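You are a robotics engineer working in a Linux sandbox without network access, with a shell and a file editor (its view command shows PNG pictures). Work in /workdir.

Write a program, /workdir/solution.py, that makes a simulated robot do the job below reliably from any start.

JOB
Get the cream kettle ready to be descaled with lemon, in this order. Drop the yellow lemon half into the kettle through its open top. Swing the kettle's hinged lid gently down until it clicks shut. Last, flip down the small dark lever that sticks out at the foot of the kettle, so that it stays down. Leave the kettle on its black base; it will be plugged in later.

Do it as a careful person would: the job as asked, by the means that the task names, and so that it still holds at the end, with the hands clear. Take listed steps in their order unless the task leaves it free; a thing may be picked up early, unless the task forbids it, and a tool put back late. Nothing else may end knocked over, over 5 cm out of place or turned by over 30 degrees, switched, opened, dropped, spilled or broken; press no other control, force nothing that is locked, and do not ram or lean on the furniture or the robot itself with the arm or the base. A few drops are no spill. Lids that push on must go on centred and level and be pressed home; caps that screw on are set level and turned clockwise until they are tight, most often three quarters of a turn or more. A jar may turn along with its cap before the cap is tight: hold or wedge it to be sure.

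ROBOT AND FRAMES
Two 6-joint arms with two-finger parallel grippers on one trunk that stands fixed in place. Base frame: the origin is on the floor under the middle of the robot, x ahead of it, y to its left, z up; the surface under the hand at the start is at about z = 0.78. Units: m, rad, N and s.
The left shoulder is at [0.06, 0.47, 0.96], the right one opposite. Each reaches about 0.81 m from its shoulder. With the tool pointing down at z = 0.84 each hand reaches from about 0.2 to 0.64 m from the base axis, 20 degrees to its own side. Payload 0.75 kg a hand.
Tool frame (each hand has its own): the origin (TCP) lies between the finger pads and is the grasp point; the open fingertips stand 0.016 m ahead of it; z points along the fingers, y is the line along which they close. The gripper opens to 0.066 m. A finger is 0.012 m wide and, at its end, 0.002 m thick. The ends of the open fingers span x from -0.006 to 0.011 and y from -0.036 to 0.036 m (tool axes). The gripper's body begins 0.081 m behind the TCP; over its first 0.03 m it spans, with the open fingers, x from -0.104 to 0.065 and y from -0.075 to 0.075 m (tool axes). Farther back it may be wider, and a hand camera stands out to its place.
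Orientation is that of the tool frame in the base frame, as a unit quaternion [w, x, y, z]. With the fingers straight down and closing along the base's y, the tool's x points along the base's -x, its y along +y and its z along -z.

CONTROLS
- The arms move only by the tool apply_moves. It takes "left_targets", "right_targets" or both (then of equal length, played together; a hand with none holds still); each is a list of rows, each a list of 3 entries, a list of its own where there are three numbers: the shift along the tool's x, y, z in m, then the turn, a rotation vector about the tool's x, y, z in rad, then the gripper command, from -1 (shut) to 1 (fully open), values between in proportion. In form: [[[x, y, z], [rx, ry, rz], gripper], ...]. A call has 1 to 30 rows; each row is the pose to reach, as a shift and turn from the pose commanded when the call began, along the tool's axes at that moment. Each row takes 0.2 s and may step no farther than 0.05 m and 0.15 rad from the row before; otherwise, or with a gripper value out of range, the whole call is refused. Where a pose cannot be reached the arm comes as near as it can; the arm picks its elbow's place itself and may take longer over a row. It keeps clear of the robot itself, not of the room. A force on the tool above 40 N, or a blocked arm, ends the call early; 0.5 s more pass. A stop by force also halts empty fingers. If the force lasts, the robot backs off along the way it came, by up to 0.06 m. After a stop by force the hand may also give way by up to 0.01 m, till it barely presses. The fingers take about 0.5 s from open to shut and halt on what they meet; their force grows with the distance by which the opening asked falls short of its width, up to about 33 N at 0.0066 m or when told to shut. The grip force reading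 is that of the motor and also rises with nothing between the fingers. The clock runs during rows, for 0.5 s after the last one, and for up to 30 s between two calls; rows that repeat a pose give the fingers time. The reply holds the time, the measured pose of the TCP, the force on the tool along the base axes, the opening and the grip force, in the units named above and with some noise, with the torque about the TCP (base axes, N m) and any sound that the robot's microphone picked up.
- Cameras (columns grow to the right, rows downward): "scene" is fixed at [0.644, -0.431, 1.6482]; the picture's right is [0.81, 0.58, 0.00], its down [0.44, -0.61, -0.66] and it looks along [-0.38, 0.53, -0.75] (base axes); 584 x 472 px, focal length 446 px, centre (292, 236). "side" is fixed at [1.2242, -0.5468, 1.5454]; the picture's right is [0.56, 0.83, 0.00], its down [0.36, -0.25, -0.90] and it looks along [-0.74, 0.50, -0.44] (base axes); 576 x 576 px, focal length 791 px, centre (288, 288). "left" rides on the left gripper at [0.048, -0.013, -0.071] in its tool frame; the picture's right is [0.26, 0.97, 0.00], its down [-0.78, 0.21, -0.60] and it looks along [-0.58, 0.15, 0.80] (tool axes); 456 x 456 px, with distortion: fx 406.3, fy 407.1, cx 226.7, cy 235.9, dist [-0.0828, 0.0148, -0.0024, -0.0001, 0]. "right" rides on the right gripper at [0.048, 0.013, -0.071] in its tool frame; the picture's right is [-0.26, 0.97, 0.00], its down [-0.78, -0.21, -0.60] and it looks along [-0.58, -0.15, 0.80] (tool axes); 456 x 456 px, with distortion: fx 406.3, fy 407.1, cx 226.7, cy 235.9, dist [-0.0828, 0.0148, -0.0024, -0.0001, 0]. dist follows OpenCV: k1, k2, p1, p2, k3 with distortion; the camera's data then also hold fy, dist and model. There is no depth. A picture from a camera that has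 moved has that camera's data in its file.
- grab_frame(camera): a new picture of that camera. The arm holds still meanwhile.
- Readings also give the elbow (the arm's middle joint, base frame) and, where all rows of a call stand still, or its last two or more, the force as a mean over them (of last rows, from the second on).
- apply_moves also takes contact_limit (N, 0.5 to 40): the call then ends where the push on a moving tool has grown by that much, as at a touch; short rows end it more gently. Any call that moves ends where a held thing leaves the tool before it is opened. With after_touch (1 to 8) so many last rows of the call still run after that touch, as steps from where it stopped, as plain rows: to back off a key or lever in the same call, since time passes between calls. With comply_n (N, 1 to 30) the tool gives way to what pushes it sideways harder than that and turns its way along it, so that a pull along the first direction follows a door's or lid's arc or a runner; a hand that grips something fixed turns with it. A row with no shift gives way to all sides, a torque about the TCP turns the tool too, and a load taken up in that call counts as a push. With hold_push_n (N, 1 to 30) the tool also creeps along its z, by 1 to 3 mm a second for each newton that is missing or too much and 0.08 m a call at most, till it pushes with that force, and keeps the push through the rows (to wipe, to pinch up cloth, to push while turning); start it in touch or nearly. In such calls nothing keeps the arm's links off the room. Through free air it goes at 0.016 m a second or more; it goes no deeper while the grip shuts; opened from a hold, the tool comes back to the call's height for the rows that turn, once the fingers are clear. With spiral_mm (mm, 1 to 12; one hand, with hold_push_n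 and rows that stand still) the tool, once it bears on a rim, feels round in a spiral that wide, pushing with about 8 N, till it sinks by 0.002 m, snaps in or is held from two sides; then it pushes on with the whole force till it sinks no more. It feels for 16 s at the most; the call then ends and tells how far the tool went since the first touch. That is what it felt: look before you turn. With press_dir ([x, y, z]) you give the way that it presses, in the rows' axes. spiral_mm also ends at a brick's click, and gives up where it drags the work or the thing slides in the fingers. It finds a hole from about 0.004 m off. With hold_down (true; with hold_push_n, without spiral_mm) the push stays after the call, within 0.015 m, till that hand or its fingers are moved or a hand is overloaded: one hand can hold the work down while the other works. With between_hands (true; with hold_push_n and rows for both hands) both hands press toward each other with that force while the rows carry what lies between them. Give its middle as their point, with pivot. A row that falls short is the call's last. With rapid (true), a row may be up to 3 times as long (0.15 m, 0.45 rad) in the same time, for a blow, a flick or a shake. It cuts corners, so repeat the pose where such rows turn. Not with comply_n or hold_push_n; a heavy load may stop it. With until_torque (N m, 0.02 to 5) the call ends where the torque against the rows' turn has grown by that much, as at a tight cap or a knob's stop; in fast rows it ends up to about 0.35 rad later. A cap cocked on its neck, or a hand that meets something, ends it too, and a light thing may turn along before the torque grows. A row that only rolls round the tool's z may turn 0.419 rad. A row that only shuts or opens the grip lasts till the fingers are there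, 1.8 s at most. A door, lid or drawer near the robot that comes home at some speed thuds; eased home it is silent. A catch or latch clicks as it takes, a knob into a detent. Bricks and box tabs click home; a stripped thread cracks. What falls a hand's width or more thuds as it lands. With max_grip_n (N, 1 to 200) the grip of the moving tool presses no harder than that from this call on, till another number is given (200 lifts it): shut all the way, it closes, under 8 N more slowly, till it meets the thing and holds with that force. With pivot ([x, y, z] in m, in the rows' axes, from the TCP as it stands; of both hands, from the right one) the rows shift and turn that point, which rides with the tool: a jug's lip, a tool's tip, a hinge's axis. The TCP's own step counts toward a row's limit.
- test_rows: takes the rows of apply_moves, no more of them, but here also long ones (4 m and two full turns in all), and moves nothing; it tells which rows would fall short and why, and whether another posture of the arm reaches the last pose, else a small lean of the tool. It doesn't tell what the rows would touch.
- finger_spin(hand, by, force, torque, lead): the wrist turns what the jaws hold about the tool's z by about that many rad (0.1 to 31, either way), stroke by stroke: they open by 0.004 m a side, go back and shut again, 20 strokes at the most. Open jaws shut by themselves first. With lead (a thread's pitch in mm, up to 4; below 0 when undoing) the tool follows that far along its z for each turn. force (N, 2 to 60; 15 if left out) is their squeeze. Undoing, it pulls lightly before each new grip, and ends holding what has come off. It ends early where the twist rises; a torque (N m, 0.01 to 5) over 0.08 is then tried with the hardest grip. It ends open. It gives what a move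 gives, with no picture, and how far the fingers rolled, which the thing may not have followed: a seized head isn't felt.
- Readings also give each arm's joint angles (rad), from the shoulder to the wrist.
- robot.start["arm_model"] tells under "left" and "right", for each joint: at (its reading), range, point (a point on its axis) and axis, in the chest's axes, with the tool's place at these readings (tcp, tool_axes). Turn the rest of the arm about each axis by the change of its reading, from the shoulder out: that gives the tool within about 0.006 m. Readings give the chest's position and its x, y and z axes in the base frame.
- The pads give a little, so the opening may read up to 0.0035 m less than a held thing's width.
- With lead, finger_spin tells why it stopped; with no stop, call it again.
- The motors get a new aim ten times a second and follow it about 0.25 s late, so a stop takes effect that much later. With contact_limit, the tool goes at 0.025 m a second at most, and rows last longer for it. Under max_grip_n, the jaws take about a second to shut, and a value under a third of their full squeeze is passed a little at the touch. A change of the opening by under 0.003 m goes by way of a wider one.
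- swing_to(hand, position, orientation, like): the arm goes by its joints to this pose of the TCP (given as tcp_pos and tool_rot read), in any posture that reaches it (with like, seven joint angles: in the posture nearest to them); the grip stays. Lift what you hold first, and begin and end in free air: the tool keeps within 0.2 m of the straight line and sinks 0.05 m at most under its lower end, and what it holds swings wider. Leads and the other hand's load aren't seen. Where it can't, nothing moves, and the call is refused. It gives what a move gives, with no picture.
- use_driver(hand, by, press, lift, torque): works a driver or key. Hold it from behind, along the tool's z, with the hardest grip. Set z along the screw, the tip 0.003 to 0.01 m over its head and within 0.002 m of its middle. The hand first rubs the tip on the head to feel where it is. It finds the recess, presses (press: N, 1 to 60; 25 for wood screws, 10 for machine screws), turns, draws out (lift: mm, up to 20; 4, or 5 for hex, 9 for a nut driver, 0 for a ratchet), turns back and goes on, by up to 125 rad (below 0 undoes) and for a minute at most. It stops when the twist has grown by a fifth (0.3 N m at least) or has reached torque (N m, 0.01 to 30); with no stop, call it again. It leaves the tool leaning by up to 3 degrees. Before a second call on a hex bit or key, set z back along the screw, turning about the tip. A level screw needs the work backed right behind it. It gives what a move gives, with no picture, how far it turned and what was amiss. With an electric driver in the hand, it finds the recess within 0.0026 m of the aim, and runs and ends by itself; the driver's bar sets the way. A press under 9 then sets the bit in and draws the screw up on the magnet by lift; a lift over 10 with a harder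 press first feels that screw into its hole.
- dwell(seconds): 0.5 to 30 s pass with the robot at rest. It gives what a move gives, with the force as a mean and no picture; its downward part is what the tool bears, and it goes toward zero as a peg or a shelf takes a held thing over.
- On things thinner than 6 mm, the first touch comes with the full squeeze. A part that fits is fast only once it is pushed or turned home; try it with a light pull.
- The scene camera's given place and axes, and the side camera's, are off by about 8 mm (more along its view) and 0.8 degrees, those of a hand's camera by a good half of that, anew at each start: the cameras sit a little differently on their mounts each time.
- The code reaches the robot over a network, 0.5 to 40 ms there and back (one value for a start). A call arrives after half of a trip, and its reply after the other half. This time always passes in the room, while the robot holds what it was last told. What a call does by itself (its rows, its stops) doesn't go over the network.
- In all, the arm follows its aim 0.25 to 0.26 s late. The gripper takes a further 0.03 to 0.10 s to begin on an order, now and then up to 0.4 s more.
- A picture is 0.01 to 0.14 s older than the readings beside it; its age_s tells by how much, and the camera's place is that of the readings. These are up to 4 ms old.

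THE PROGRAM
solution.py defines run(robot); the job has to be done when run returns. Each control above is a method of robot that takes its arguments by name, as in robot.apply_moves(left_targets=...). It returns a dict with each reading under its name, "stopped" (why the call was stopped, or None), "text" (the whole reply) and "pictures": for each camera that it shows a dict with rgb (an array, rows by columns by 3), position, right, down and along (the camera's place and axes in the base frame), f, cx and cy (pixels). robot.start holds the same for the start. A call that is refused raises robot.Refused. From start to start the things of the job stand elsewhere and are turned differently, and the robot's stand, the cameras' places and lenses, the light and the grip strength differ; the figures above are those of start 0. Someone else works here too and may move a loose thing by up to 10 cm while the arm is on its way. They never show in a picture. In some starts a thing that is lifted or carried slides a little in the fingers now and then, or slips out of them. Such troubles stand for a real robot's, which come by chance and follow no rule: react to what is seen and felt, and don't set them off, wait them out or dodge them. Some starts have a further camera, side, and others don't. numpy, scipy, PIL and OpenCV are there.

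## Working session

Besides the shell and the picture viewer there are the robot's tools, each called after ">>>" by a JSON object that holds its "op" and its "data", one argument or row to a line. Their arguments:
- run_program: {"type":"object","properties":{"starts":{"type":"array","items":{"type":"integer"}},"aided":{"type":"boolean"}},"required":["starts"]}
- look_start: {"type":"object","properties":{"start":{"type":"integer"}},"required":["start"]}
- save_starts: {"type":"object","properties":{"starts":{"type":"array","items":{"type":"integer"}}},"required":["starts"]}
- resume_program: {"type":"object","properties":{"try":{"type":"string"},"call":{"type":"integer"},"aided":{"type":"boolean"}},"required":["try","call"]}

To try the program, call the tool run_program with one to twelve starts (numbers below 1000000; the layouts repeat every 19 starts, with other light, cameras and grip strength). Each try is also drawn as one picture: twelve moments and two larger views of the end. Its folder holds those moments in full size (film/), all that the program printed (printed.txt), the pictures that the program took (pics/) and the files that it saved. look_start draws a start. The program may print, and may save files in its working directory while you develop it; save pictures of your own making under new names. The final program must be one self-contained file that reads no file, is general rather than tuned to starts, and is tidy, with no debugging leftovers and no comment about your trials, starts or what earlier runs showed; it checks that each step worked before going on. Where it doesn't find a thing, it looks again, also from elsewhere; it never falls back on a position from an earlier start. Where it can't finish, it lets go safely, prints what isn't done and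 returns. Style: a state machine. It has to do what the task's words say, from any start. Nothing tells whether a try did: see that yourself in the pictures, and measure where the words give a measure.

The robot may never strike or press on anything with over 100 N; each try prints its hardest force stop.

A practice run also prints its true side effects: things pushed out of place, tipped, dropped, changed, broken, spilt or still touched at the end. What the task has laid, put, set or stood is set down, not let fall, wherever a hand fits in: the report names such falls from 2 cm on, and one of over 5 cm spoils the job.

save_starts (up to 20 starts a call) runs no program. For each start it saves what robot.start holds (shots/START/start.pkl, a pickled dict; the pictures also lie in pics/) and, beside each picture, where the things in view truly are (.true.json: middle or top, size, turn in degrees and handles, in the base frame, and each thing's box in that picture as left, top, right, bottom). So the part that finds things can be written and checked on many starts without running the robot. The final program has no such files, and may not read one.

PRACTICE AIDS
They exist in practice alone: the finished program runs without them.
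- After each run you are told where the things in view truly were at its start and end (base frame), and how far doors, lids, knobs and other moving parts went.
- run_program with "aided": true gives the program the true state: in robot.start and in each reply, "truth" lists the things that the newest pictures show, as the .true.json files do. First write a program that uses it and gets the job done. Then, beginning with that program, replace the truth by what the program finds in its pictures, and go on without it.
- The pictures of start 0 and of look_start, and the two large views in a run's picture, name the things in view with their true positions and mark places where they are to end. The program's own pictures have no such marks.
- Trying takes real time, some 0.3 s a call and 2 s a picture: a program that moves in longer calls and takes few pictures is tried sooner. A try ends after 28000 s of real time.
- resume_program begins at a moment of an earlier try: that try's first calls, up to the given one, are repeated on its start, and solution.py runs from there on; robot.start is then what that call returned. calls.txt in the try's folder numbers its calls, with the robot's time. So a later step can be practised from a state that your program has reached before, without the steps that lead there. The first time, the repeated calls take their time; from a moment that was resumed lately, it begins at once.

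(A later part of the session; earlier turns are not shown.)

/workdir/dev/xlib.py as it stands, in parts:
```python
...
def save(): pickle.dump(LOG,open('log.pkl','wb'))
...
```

```bash
cd /workdir && cat src/20_motion.py
```

```text
class Kettle:
    """Where the kettle stands, and the angles of its lid and lever."""

    def __init__(self, frame, lid=LID_OPEN, lever=0.0):
        self.frame, self.lid, self.lever = frame, lid, lever

    @property
    def foot(self):
        return self.frame[:3, 3]

    @property
    def mouth(self):
        return self.foot + RIM_Z * UP

    @property
    def facing(self):
        return bearing(self.frame[:3, 0])

    def knob(self, angle):
        return apply(self.frame @ lid_frame(angle), KNOB_CENTRE)

    def paddle(self, angle):
        return apply(self.frame @ lever_frame(angle), PADDLE_TOP)

    def clearance(self, points):
        points = apply(inverse(self.frame), points)
        handle_and_spout = np.vstack([HANDLE_SPINE, [0.07, 0, RIM_Z - 0.005]])
        return min(BODY_SOLID.distance(points).min(), BASE_SOLID.distance(points).min(),
                   LID_SOLID.distance(points, lid_frame(self.lid)).min(),
                   PADDLE_SOLID.distance(points, lever_frame(self.lever)).min(),
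                   np.linalg.norm(points[:, None] - handle_and_spout, axis=2).min() - HANDLE_RADIUS)

    def beside(self, foot):
        """The nearest place where a lemon can lie: outside the base, and propped up where it overlaps that."""
        offset = (foot - self.foot) * [1, 1, 0]
        radius = max(np.linalg.norm(offset), BASE_RADIUS + 0.012)
        return self.foot + radius * unit(offset) + max(BASE_RADIUS + LEMON_RADIUS - radius, 0) * UP

    def in_line_with_mouth(self, view, camera, blob):
        eye, ray = camera[:3, 3], view.ray(camera, blob.centre)
        crossing = eye + ray * (self.mouth[2] - eye[2]) / min(ray[2], -1e-6)
        return np.linalg.norm(crossing - self.mouth) < RIM_RADIUS

    def shows_lemon(self, view, camera):
        return yellow_share(view, camera, self.foot + INNER_FLOOR) > 0.012

    def likeliest(self, view, camera, parts, settings):
        """The (lid, lever) angles among the settings at which these parts fit the view best."""
        camera = inverse(self.frame) @ camera

        def support(setting):
            edges = kettle_outline(camera[:3, 3], *setting)
            return view.support(camera, edges[np.isin(edges[:, 10], parts)], least=20)

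        return max(settings, key=support)


# ---------------------------------------------------------------------- arms
# A stance is [x, y, z, azimuth, tilt, roll]: the fingers lean from straight down
# by tilt toward the azimuth, and the hand is rolled about them. A route is a
# list of stances.

Pace = namedtuple("Pace", "shift turn")

BRISK, STEADY, GENTLE = Pace(0.03, 8.0), Pace(0.018, 4.5), Pace(0.005, 2.0)
ARM_LINK, HAND_LENGTH = 0.303, 0.2
TRAVEL_Z = COUNTER_Z + 0.38
SAG, SLACK, MOST_LEAD = 0.002, 0.0008, 0.025
HAND_BODY = np.array(
    [(x, y, z) for x, half in ((-0.104, 0.03), (-0.07, 0.035), (-0.035, 0.06), (0, 0.075),
                               (0.033, 0.06), (0.065, 0.03))
     for y in np.linspace(-half, half, 5) for z in (-0.081, -0.111)]
    + list(itertools.product((-0.04, 0.04), (-0.04, 0.04), (-0.15, -0.2))))


class Setback(Exception):
    """A step did not go as it should."""


class KettleLost(Setback):
    """A hand's camera does not show the kettle where it was thought to be."""


def stance(point, azimuth, tilt, roll=0.0, held_at=(0, 0, 0)):
    """The stance that brings the tool's point held_at to the given point."""
    at = np.r_[point, azimuth, tilt, roll].astype(float)
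    at[:3] -= tool_frame(at)[:3, :3] @ held_at
    return at


def tool_frame(at):
    return pose(turn("ZYZ", [at[3], 180 - at[4], at[5]]), at[:3])


def shifted(at, up=0.0, back=0.0):
    return at + np.r_[up * UP - back * heading(at[3]), 0, 0, 0]


def raised(at, height):
    return shifted(at, up=max(height - at[2], 0))


def fill_in(route, pace):
    """The stances along a route, one step apart, without the first."""
    path = []
    for start, end in zip(route, route[1:]):
        steps = max(np.linalg.norm((end - start)[:3]) / pace.shift,
                    np.linalg.norm((end - start)[3:]) / pace.turn, 1)
        path += list(np.linspace(start, end, int(np.ceil(steps)) + 1)[1:])
    return path


def steps_between(start, end):
    """Poses up to the end one, each within a row's reach of the one before."""
    shift = end[:3, 3] - start[:3, 3]
    spin = Rotation.from_matrix(end[:3, :3] @ start[:3, :3].T).as_rotvec()
    count = int(max(np.linalg.norm(shift) / 0.036, np.linalg.norm(spin) / 0.145)) + 1
    return [nudge(np.r_[shift, spin] * step / count, start[:3, 3]) @ start for step in range(1, count + 1)]


class Arm:
    """One arm and its camera.

    Stances are true poses. The readings differ from them by errors that sight()
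    measures, and the command must lead the readings to overcome the joints' friction.
    """

    def __init__(self, robot, side):
        self.robot, self.side = robot, side
        self.outward = 1 if side == "left" else -1
        self.shoulder = np.add(robot.start["chest position"], robot.start["arm_model"][side]["point"][1])
        self.take_reading(robot.start)
        self.forget_errors()
        self.command, self.lead, self.opening = self.reading, np.zeros(3), FULL_OPENING
        self.at = stance(self.reading[:3, 3], bearing(-self.reading[:3, 0]), 0)
        self.parking = self.lookout(0.26, 10)
        self.given_mount = inverse(self.reading) @ View(robot.start["pictures"][side]).camera
        self.mount, self.finger_pictures = self.given_mount, []
        self.clicks = 0

    # Readings

    def take_reading(self, reply):
        w, x, y, z = reply[self.side + "_tool_rot"]
        self.reading = pose(Rotation.from_quat([x, y, z, w]).as_matrix(), reply[self.side + "_tcp_pos"])
        self.width = reply[self.side + "_grip_width"]

    def listen(self, reply):
        self.clicks += sum("heard" in line and "click" in line for line in reply["text"].splitlines())

    def forget_errors(self):
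        self.turn_error, self.shift_error = np.eye(3), np.zeros(3)

    @property
    def tool(self):
        return pose(self.turn_error @ self.reading[:3, :3], self.reading[:3, 3] + self.shift_error)

    @property
    def mount_known(self):
        return self.mount is not self.given_mount

    def as_read(self, at):
        return pose(self.turn_error.T @ tool_frame(at)[:3, :3], at[:3] - self.shift_error)

    def bearing_to(self, point):
        return bearing(point - self.shoulder)

    def holds(self, widths):
        return self.opening == 0 and widths[0] < self.width < widths[1]

    # Seeing

    def picture(self):
        reply = self.robot.grab_frame(camera=self.side)
        self.listen(reply)
        return reply["pictures"][self.side]

    def look(self):
        """A new view from the hand, and the camera's true pose."""
        view = View(self.picture())
        view.cover(self.mount, finger_corners(self.width))
        self.reading = view.camera @ inverse(self.given_mount)
        return view, self.tool @ self.mount

    def find_mount(self, kettle):
        """Find the camera's place on the hand from the open fingers, with the backdrops averaged out."""
        for inward, tilt in ((10, 30), (15, 55), (30, 65), (40, 45), (0, 65), (-15, 55), (20, 10)):
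            self.travel(self.lookout(0.24 + 0.002 * tilt, inward, tilt), kettle)
            self.finger_pictures.append(self.picture())
            if len(self.finger_pictures) >= 4:
                blend = np.mean([picture["rgb"] for picture in self.finger_pictures], axis=0)
                fit = View(dict(self.finger_pictures[0], rgb=blend)).align(
                    self.given_mount, lambda eye: finger_outline(self.width), self.given_mount[:3, 3], 0.004, 0.35)
                if fit.quality > 0.5:
                    self.mount = fit.camera
                if fit.quality > 0.65:
                    return

    def sight(self, kettle, shift_doubt, turn_doubt, without=(), least=GOOD_FIT):
        """Measure the readings' errors on the kettle. Gives the view and the camera's true pose."""
        def outline(eye):
            edges = kettle_outline(eye, kettle.lid, kettle.lever)
            return edges[~np.isin(edges[:, 10], without)]

        view, camera = self.look()
        local = inverse(kettle.frame)
        fit = view.align(local @ camera, outline, apply(local, self.tool[:3, 3]), shift_doubt, turn_doubt)
        if fit.quality < least:
            raise KettleLost(f"the {self.side} camera doesn't show the kettle as expected")
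        tool = kettle.frame @ fit.camera @ inverse(self.mount)
        self.turn_error = tool[:3, :3] @ self.reading[:3, :3].T
        self.shift_error = tool[:3, 3] - self.reading[:3, 3]
        return view, kettle.frame @ fit.camera

    # Planning

    def reaches(self, at, spare):
        """Whether the joints can take this stance with so much stretch, and a degree per cm, to spare."""
        unrolled = self.as_read(np.r_[at[:5], 0])
        wrist = apply(unrolled, [0, 0, -HAND_LENGTH]) - self.shoulder
        span = np.linalg.norm(wrist)
        if not 0.15 < span < 2 * ARM_LINK - spare:
            return False
        rise, bend = np.degrees([np.arcsin(wrist[2] / span), np.arccos(span / (2 * ARM_LINK))])
        hand = turn("ZY", [bearing(wrist), 90 - rise + bend]).T @ unrolled[:3, :3]
        pitch = np.degrees(np.arccos(hand[2, 2]))
        spin, roll = bearing(hand[:, 2]), bearing(hand[2] * [-1, 1, 1]) + at[5]
        return min(pitch - 8, 126 - pitch, 125 - abs(spin), 175 - abs(roll), rise + bend - 11) > 100 * spare

    def room(self, path, kettle, with_fingers):
        """How near the hand comes to the kettle, or its body to the counter, along a path."""
        points = HAND_BODY
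        if with_fingers:
            points = np.vstack([points] + [np.linspace(corners[:4], corners[4:], 5).reshape(-1, 3)
                                           for corners in finger_corners(self.width)])
        points = np.array([apply(tool_frame(at), points) for at in path])
        return min(kettle.clearance(points.reshape(-1, 3)), points[:, :len(HAND_BODY), 2].min() - COUNTER_Z)

    def choose(self, routes, kettle, spares=(0.05, 0.03, 0.015), with_fingers=True):
        """The first route with ample room and stretch to spare, else the first that is nearly the roomiest."""
        paths = [(route, [at for at in (route[0], *fill_in(route, BRISK)) if at is not self.at]) for route in routes]
        best, most = None, 0.002
        for spare, (route, path) in itertools.product(spares, paths):
            if all(self.reaches(at, spare) for at in path[::-1]):
                room = self.room(path, kettle, with_fingers) if kettle else np.inf
                if room > 0.016:
                    return route
                if room > most:
                    best, most = route, room + 0.004
        return best

    # Moving

    def follow(self, route, pace):
        poses = [self.command]
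        for at in fill_in([self.at, *route], pace):
            poses += steps_between(poses[-1], pose(position=self.lead) @ self.as_read(at))
        self.at = route[-1]
        self.play(poses[1:] + poses[-1:])

    def play(self, poses, **options):
        for first in range(0, len(poses), 30):
            batch = poses[first:first + 30]
            rows = [[step[:3, 3].tolist(), Rotation.from_matrix(step[:3, :3]).as_rotvec().tolist(),
                     2 * self.opening / FULL_OPENING - 1] for step in inverse(self.command) @ batch]
            reply = self.robot.apply_moves(**{self.side + "_targets": rows}, **options)
            self.take_reading(reply)
            self.listen(reply)
            self.command = batch[-1]
            if reply["stopped"]:
                self.stay()
                raise Setback(f"the {self.side} arm stopped: {reply['stopped']}")

    def stay(self):
        """Take the pose in which the arm has come to rest as the commanded one."""
        def mismatch(angles):
            wrong = self.tool[:3, :3].T @ tool_frame(np.r_[0, 0, 0, angles])[:3, :3]
            return np.r_[Rotation.from_matrix(wrong).as_rotvec(degrees=True), 0.05 * (angles - self.at[3:])]

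        self.command, self.lead = self.reading, np.zeros(3)
        self.at = np.r_[self.tool[:3, 3], least_squares(mismatch, self.at[3:]).x]

    def grip(self, opening, force=200):
        self.opening = opening
        self.play([self.command] * 3, max_grip_n=force)

    def pause(self):
        """Hold still, so that fingers that have lost their hold have time to shut."""
        self.play([self.command] * 5)

    def relax(self):
        """After a descent, lead the command only against the arm's sag; friction keeps the tool where it is."""
        self.lead = (SAG + max(self.lead[2], 0)) * UP
        self.follow([self.at], STEADY)

    def step_to(self, goal, share=0.8):
        """Make a short move, leading the command by a share of what the tool has fallen short."""
        short = self.at[:3] - self.tool[:3, 3]
        short -= np.clip(short, -SLACK, SLACK)
        self.lead = np.clip(self.lead + share * short, -MOST_LEAD, MOST_LEAD)
        self.follow([goal], GENTLE)

    def creep_to(self, goal, tolerance=0.002):
        for at in fill_in([self.at, goal], Pace(0.012, 5)):
            self.step_to(at)
        for _ in range(4):
            if np.linalg.norm(goal[:3] - self.tool[:3, 3]) > tolerance:
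                self.step_to(goal, 1.0)

    def withdraw(self, up, back):
        self.lead = np.zeros(3)
        self.follow([shifted(self.at, up, back)], STEADY)

    def travel(self, goal, kettle, pace=BRISK):
        """Go through free air, round the kettle."""
        up, over = raised(self.at, TRAVEL_Z), raised(goal, TRAVEL_Z)
        level = raised(self.at, goal[2]), raised(goal, self.at[2])
        back = shifted(self.at, 0.03, 0.1)
        ways = [[], level, [up], [over], [up, over], [back], [back, over], [up, self.parking]]
        route = self.choose([[self.at, *way, goal] for way in ways], kettle, spares=(0.004,))
        if route is None:
            raise Setback(f"the {self.side} hand has no clear way")
        self.lead = np.zeros(3)
        self.follow(route[1:], pace)

    def lookout(self, distance, inward, tilt=10):
        """A stance high over the counter, so far from the shoulder and turned so far inward."""
        azimuth = -inward * self.outward
        return stance([*(self.shoulder + distance * heading(azimuth))[:2], TRAVEL_Z], azimuth, tilt)

    def park(self, kettle):
        if not np.allclose(self.at, self.parking):
            self.travel(self.parking, kettle)
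```

```bash
cd /workdir && sed -n 20,72p runs/030_start435/calls.txt | paste - - - -; python - <<'E'
from PIL import Image, ImageDraw
import glob,os
fs=['022_left','041_scene','042_side','048_left','050_left','053_left','055_left','059_right','061_right','063_right','066_right','045_scene']
W=Image.new('RGB',(4*380,3*380))
for i,f in enumerate(fs):
    im=Image.open(f'runs/030_start435/pics/{f}.png').convert('RGB'); im.thumbnail((380,380))
    ImageDraw.Draw(im).text((4,4),f,fill=(255,0,0))
    W.paste(im,(i%4*380,i//4*380))
W.save('dev/m435.png')
E
```

```text
20 38.9 s apply_moves	21 40.0 s apply_moves	22 41.3 s apply_moves	23 42.7 s apply_moves
24 43.6 s apply_moves	25 45.5 s apply_moves	26 46.8 s apply_moves	27 51.3 s apply_moves
28 52.2 s apply_moves	29 54.6 s apply_moves	30 56.1 s apply_moves	31 57.6 s apply_moves
32 59.1 s apply_moves	33 60.3 s apply_moves	34 60.3 s grab_frame	35 60.3 s grab_frame
36 66.2 s apply_moves	37 66.2 s grab_frame	38 66.2 s grab_frame	39 67.9 s apply_moves
40 67.9 s grab_frame	41 69.7 s apply_moves	42 69.7 s grab_frame	43 71.5 s apply_moves
44 71.5 s grab_frame	45 73.8 s apply_moves	46 73.8 s grab_frame	47 75.4 s apply_moves
48 76.9 s apply_moves	49 76.9 s grab_frame	50 78.7 s apply_moves	51 78.7 s grab_frame
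52 80.5 s apply_moves	53 80.5 s grab_frame	54 82.7 s apply_moves	55 82.7 s grab_frame
56 82.8 s grab_frame	57 82.9 s grab_frame	58 84.5 s apply_moves	59 84.5 s grab_frame
60 84.5 s grab_frame	61 86.2 s apply_moves	62 86.2 s grab_frame	63 88.0 s apply_moves
64 88.0 s grab_frame	65 89.8 s apply_moves	66 89.8 s grab_frame	67 92.1 s apply_moves
68 92.1 s grab_frame	69 93.7 s apply_moves	70 95.2 s apply_moves	71 95.2 s grab_frame
72 97.0 s apply_moves			
```

View /workdir/dev/m435.png

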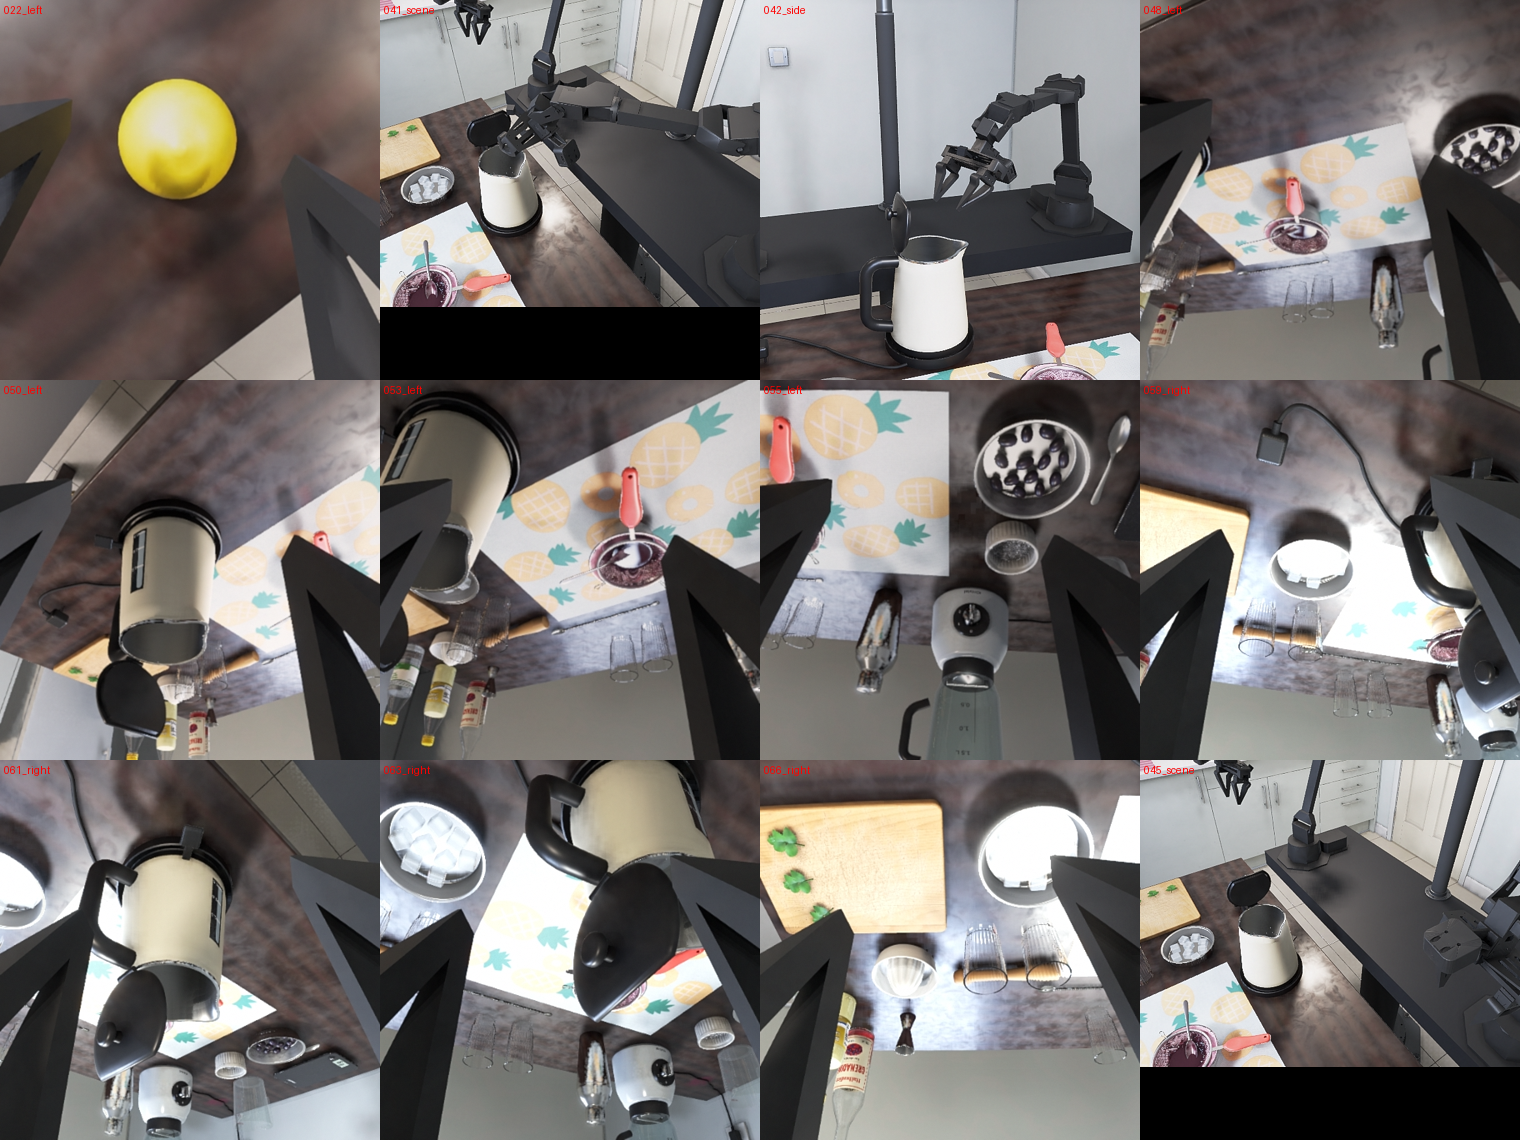

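```bash
cd /workdir && cat dev/mkfaults.py; cat dev/wrap.py; sed -n 1,75p src/10_vision.py
```

```text
import pickle,sys
modes=dict(a.split('=') for a in sys.argv[1:])
tab={}
for s,m in modes.items():
    st=pickle.load(open(f'/workdir/shots/{s}/start.pkl','rb'))
    tab[m+':'+s]=[*map(float,st['pictures']['scene']['position']),*st['left_tcp_pos']]
open('dev/x_faults.py','w').write('''

# fault injection (dev only)
_TAB = %r
_run0 = run
def run(robot):
    sig = np.r_[robot.start["pictures"]["scene"]["position"], robot.start["left_tcp_pos"]]
    mode = min(_TAB, key=lambda k: np.linalg.norm(sig - _TAB[k])).split(":")[0]
    if min(np.linalg.norm(sig - v) for v in _TAB.values()) > 0.003: mode = "none"
    print("MODE", mode, end=" ")
    init = Job.__init__
    def init2(self, r):
        init(self, r)
        if mode == "noside": self.cameras.pop("side", None)
        if mode == "nofixed": self.cameras.clear()
    Job.__init__ = init2
    once = [True]
    def first():
        r, once[0] = once[0], False
        return r
    if mode == "lostkettle":
        f = Job.check_lid
        def g(self):
            if first(): self.kettle.frame = pose(position=[0.05, -0.05, 0]) @ self.kettle.frame
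            return f(self)
        Job.check_lid = g
    if mode.startswith("middrop"):
        f = Job.carry_lemon
        def g(self):
            if first():
                a = self.arm; route = a.choose(self.drops(), self.kettle)
                share = float(mode[7:])
                up = shifted(a.at, up=0.02)
                goal = up + share * (route[0] - up)
                a.travel(goal, self.kettle, STEADY); a.grip(FULL_OPENING); a.grip(0, LEMON_GRIP)
                raise Setback("injected drop")
            return f(self)
        Job.carry_lemon = g
    if mode.startswith("lean"):
        f = Job.carry_lemon
        def g(self):
            if first():
                a, k = self.arm, self.kettle; b = float(mode[4:])
                self.lemon = k.foot + 0.098 * heading(b) + 0.03 * UP
                route = a.choose(self.grasps(a), k)
                a.travel(route[0], k, STEADY); a.follow(route[1:2], STEADY); a.creep_to(route[2], 0.003)
                a.grip(FULL_OPENING); a.follow(route[1::-1], STEADY)
                raise Setback("injected lean")
            return f(self)
        Job.carry_lemon = g
    if mode.startswith("late"):
        f = Job.carry_lemon
        def g(self):
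            if first():
                a = self.arm; route = a.choose(self.drops(), self.kettle)
                a.travel(route[0], self.kettle, STEADY)
                a.follow([route[0] + float(mode[4:]) * (route[1] - route[0])], STEADY); a.grip(FULL_OPENING); a.grip(0, LEMON_GRIP)
                raise Setback("injected drop")
            return f(self)
        Job.carry_lemon = g
    if mode.startswith("put"):
        f = Job.carry_lemon
        def g(self):
            if first():
                a, k = self.arm, self.kettle; b, r = map(float, mode[3:].split("r"))
                spot = k.foot + r * heading(b) + 0.05 * UP
                route = a.choose([[shifted(stance(spot, a.bearing_to(spot) + s, t, ro, FINGERTIPS), u) for u in (0.1, 0)] for ro in (-180, -140) for t in (32, 45, 60) for s in (-20, -10, 0, 15)], k)
                a.travel(route[0], k, STEADY); a.follow(route[1:], STEADY)
                a.grip(FULL_OPENING); a.follow(route[:1], STEADY)
                raise Setback("injected put")
            return f(self)
        Job.carry_lemon = g
    if mode == "emptypeek":
        f = Job.grasp_lemon
        def g(self):
            if first(): return State.CHECK_LEMON
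            return f(self)
        Job.grasp_lemon = g
    if mode == "roll0":
        f = Job.grasps
        Job.grasps = lambda self, arm: [r for r in f(self, arm) if r[0][5] == 0]
    if mode == "giveup":
        Job.drops = lambda self: []
    if mode.startswith("knobslip"):
        f = Arm.step_to; n = [0]
        def g(self, *a, **k):
            if _STATE[0] == "swing_lid":
                n[0] += 1
                if n[0] == int(mode[8:]): self.grip(KNOB_OPENING); raise Setback("injected slip")
            return f(self, *a, **k)
        Arm.step_to = g
    _run0(robot)
''' % tab)


# ======================= development logging (not part of the final program)
import json as _json, pickle as _pickle, traceback as _tb, time as _time
_LOG = open("log.txt", "w"); _REC = []; _N = [0]; _TRUTH = {}
def _log(*a): print(*a, file=_LOG, flush=True)
def _things(r):
    t = r.get("truth")
    if t is None: return {}
    return {x["name"]: x for x in (t if isinstance(t, list) else t["things"])}
class _Spy:
    def __init__(s, robot): s._r = robot; s.start = robot.start; s.Refused = robot.Refused; s.job = None; s.n = 0; s.maxF = 0; _TRUTH.update(_things(robot.start))
    def __getattr__(s, name):
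        f = getattr(s._r, name)
        def call(**kw):
            r = f(**kw); s.n += 1; _TRUTH.update(_things(r))
            extra = [l for l in r["text"].splitlines() if "heard" in l or "stop" in l]
            if name == "apply_moves":
                side = "left" if "left_targets" in kw else "right"
                a = [x for x in s.job.arms if x.side == side][0]
                s.maxF = max(s.maxF, np.linalg.norm(r[side + '_ft_force']))
                p = np.array(r[side + "_tcp_pos"]) + a.shift_error
                _log(f"{s.n:3d} t={r['time']:.1f} {side[0]} n={len(kw[side + '_targets'])} p={p.round(4)} miss={((p - a.at[:3]) * 1000).round(1)} lead={(a.lead * 1000).round(1)} ang={a.at[3:].round(0)} w={r[side + '_grip_width']} gf={r[side + '_grip_force']} F={r[side + '_ft_force']}", r["stopped"] or "", *extra)
            else:
                _log(f"{s.n:3d} {list(kw.values())}", *extra, *[f"{k.split()[-1]}={v.get('handles', [v['centre']])[0] if 'lid' in k else v['centre']}/{v.get('now', v.get('tilt'))}" for k, v in _things(r).items() if k in ('lemon half', 'kettle', 'kettle lid', 'kettle switch')])
                if name == "grab_frame": s.last_pic = r["pictures"][kw["camera"]]
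            return r
        return call
def _overlay(view, camera, edges, tag):
    im = cv2.resize(view.rgb[..., ::-1], None, fx=1.5, fy=1.5, interpolation=cv2.INTER_CUBIC)
    for p in view.project(camera, edges[:, :3]):
        if np.abs(p).max() < 2000: cv2.circle(im, tuple(int(v) for v in (p + 0.5) * 1.5), 1, (0, 0, 255), -1)
    _N[0] += 1; cv2.putText(im, tag, (4, 20), 0, 0.7, (0, 255, 0), 2); cv2.imwrite(f"fit{_N[0]:02d}.jpg", im)
_align = View.align
def _spy_align(self, camera, outline, about, sd, td):
    fit = _align(self, camera, outline, about, sd, td)
    d = fit.camera @ inverse(camera)
    _log(f"    fit{_N[0] + 1:02d} q={fit.quality:.2f} shift={((apply(d, about) - about) * 1000).round(1)} turn={Rotation.from_matrix(d[:3, :3]).as_rotvec(degrees=True).round(1)}")
    _REC.append(dict(n=_N[0] + 1, rgb=self.rgb, covered=self.covered, focal=self.focal, middle=self.middle, guess=camera, about=about, sd=sd, td=td, fit=tuple(fit), lid=_JOB[0].kettle and _JOB[0].kettle.lid, lever=_JOB[0].kettle and _JOB[0].kettle.lever))
    _overlay(self, fit.camera, outline(fit.camera[:3, 3]), f"{_STATE[0]} {fit.quality:.2f}")
    return fit
View.align = _spy_align
_fit_lemon = fit_lemon
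def fit_lemon(view, camera, foot, blob):
    r = _fit_lemon(view, camera, foot, blob); _log("    lemon ray", foot.round(4), "fit", r.round(4), "area", round(blob.area))
    _overlay(view, camera, r + LEMON_DOME, "lemon"); return r
_ys = yellow_share
def yellow_share(*a):
    r = _ys(*a); _log('    yellow share', round(r, 3)); return r
_lk = Kettle.likeliest
def _spy_lk(self, view, camera, parts, settings):
    r = _lk(self, view, camera, parts, settings); c = inverse(self.frame) @ camera; sup = []
    for st in settings:
        e = kettle_outline(c[:3, 3], *st); sup.append(view.support(c, e[np.isin(e[:, 10], parts)], least=20))
    _log('    likeliest', r, round(max(sup), 2), np.round(sup[:20], 2).tolist()); return r
Kettle.likeliest = _spy_lk
_sk = search_kettle
def search_kettle(*a):
    r = _sk(*a); _log('    search', r[0] is not None and r[0][:2, 3].round(3), round(r[1], 2)); return r
_STATE = [""]; _JOB = [None]; _TRAIL = []
def _wrap(name):
    f = getattr(Job, name)
    def g(self):
        _STATE[0] = name; _log("==", name); _TRAIL.append(name); return f(self)
    setattr(Job, name, g)
for _s in State: _wrap(_s.name.lower())
def run(robot):
    spy = _Spy(robot); job = spy.job = _JOB[0] = Job(spy)
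    try: job.run()
    except Exception: print(_tb.format_exc()[-1200:])
    _log('maxF', round(spy.maxF, 1)); print('maxF', round(spy.maxF, 1), end=' ')
    if job.kettle: _log("kettle", job.kettle.foot.round(4), round(job.kettle.facing, 1))
    print(" ".join(_TRAIL).replace("find_kettle find_lemon reach_lemon grasp_lemon carry_lemon drop_lemon check_lemon", "[LEMON]").replace("check_lid grasp_knob swing_lid check_lid", "[LID]").replace("check_lever press_lever check_lever finish", "[LEVER]")); _pickle.dump(_REC, open("fits.pkl", "wb"))
"""Get the kettle ready for descaling: lemon half in, lid shut, lever down.

The fixed cameras tell roughly where things are. Before each step the working
hand fits an outline model of the kettle to its own picture, which tells where
its fingers truly are, and the step is then made relative to the kettle.

Lengths are in metres and angles in degrees. Poses are 4 x 4 matrices.
"""
import itertools
from collections import Counter, namedtuple
from enum import Enum, auto

import cv2
import numpy as np
from scipy.interpolate import CubicSpline
from scipy.optimize import least_squares
from scipy.spatial import ConvexHull
from scipy.spatial.transform import Rotation

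COUNTER_Z = 0.78
WORK_AREA = ((0.20, 0.80), (-0.55, 0.60))
UP = np.array([0.0, 0.0, 1.0])


# ------------------------------------------------------------------ geometry

def unit(v):
    return v / np.maximum(np.linalg.norm(v, axis=-1, keepdims=True), 1e-12)


def turn(axis, degrees):
    return Rotation.from_euler(axis, degrees, degrees=True).as_matrix()


def pose(rotation=np.eye(3), position=(0, 0, 0)):
    matrix = np.eye(4)
    matrix[:3, :3], matrix[:3, 3] = rotation, position
    return matrix


def inverse(matrix):
    return pose(matrix[:3, :3].T, -matrix[:3, :3].T @ matrix[:3, 3])


def apply(matrix, points):
    return np.asarray(points) @ matrix[:3, :3].T + matrix[:3, 3]


def nudge(twist, about):
    """The pose that turns by twist[3:] (rad) about a point and shifts by twist[:3]."""
    rotation = Rotation.from_rotvec(twist[3:]).as_matrix()
    return pose(rotation, twist[:3] + about - rotation @ about)


def bearing(vector):
    return np.degrees(np.arctan2(vector[1], vector[0]))


def heading(degrees):
    return turn("z", degrees)[:, 0]


def ring(radius, height, angles, centre=0.0):
    return np.stack([centre + radius * np.cos(angles), radius * np.sin(angles),
                     height + 0 * angles], axis=-1)


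def lathe(profile, centre=0.0, count=48):
    angles = np.linspace(0, 2 * np.pi, count, endpoint=False)
    return np.vstack([ring(radius, height, angles, centre) for radius, height in profile])


# -------------------------------------------------------------------- shapes
# The kettle's frame: origin on the counter under its axis, x toward the spout.
# An outline has one row per sample: point, tangent, outward direction, contrast
```

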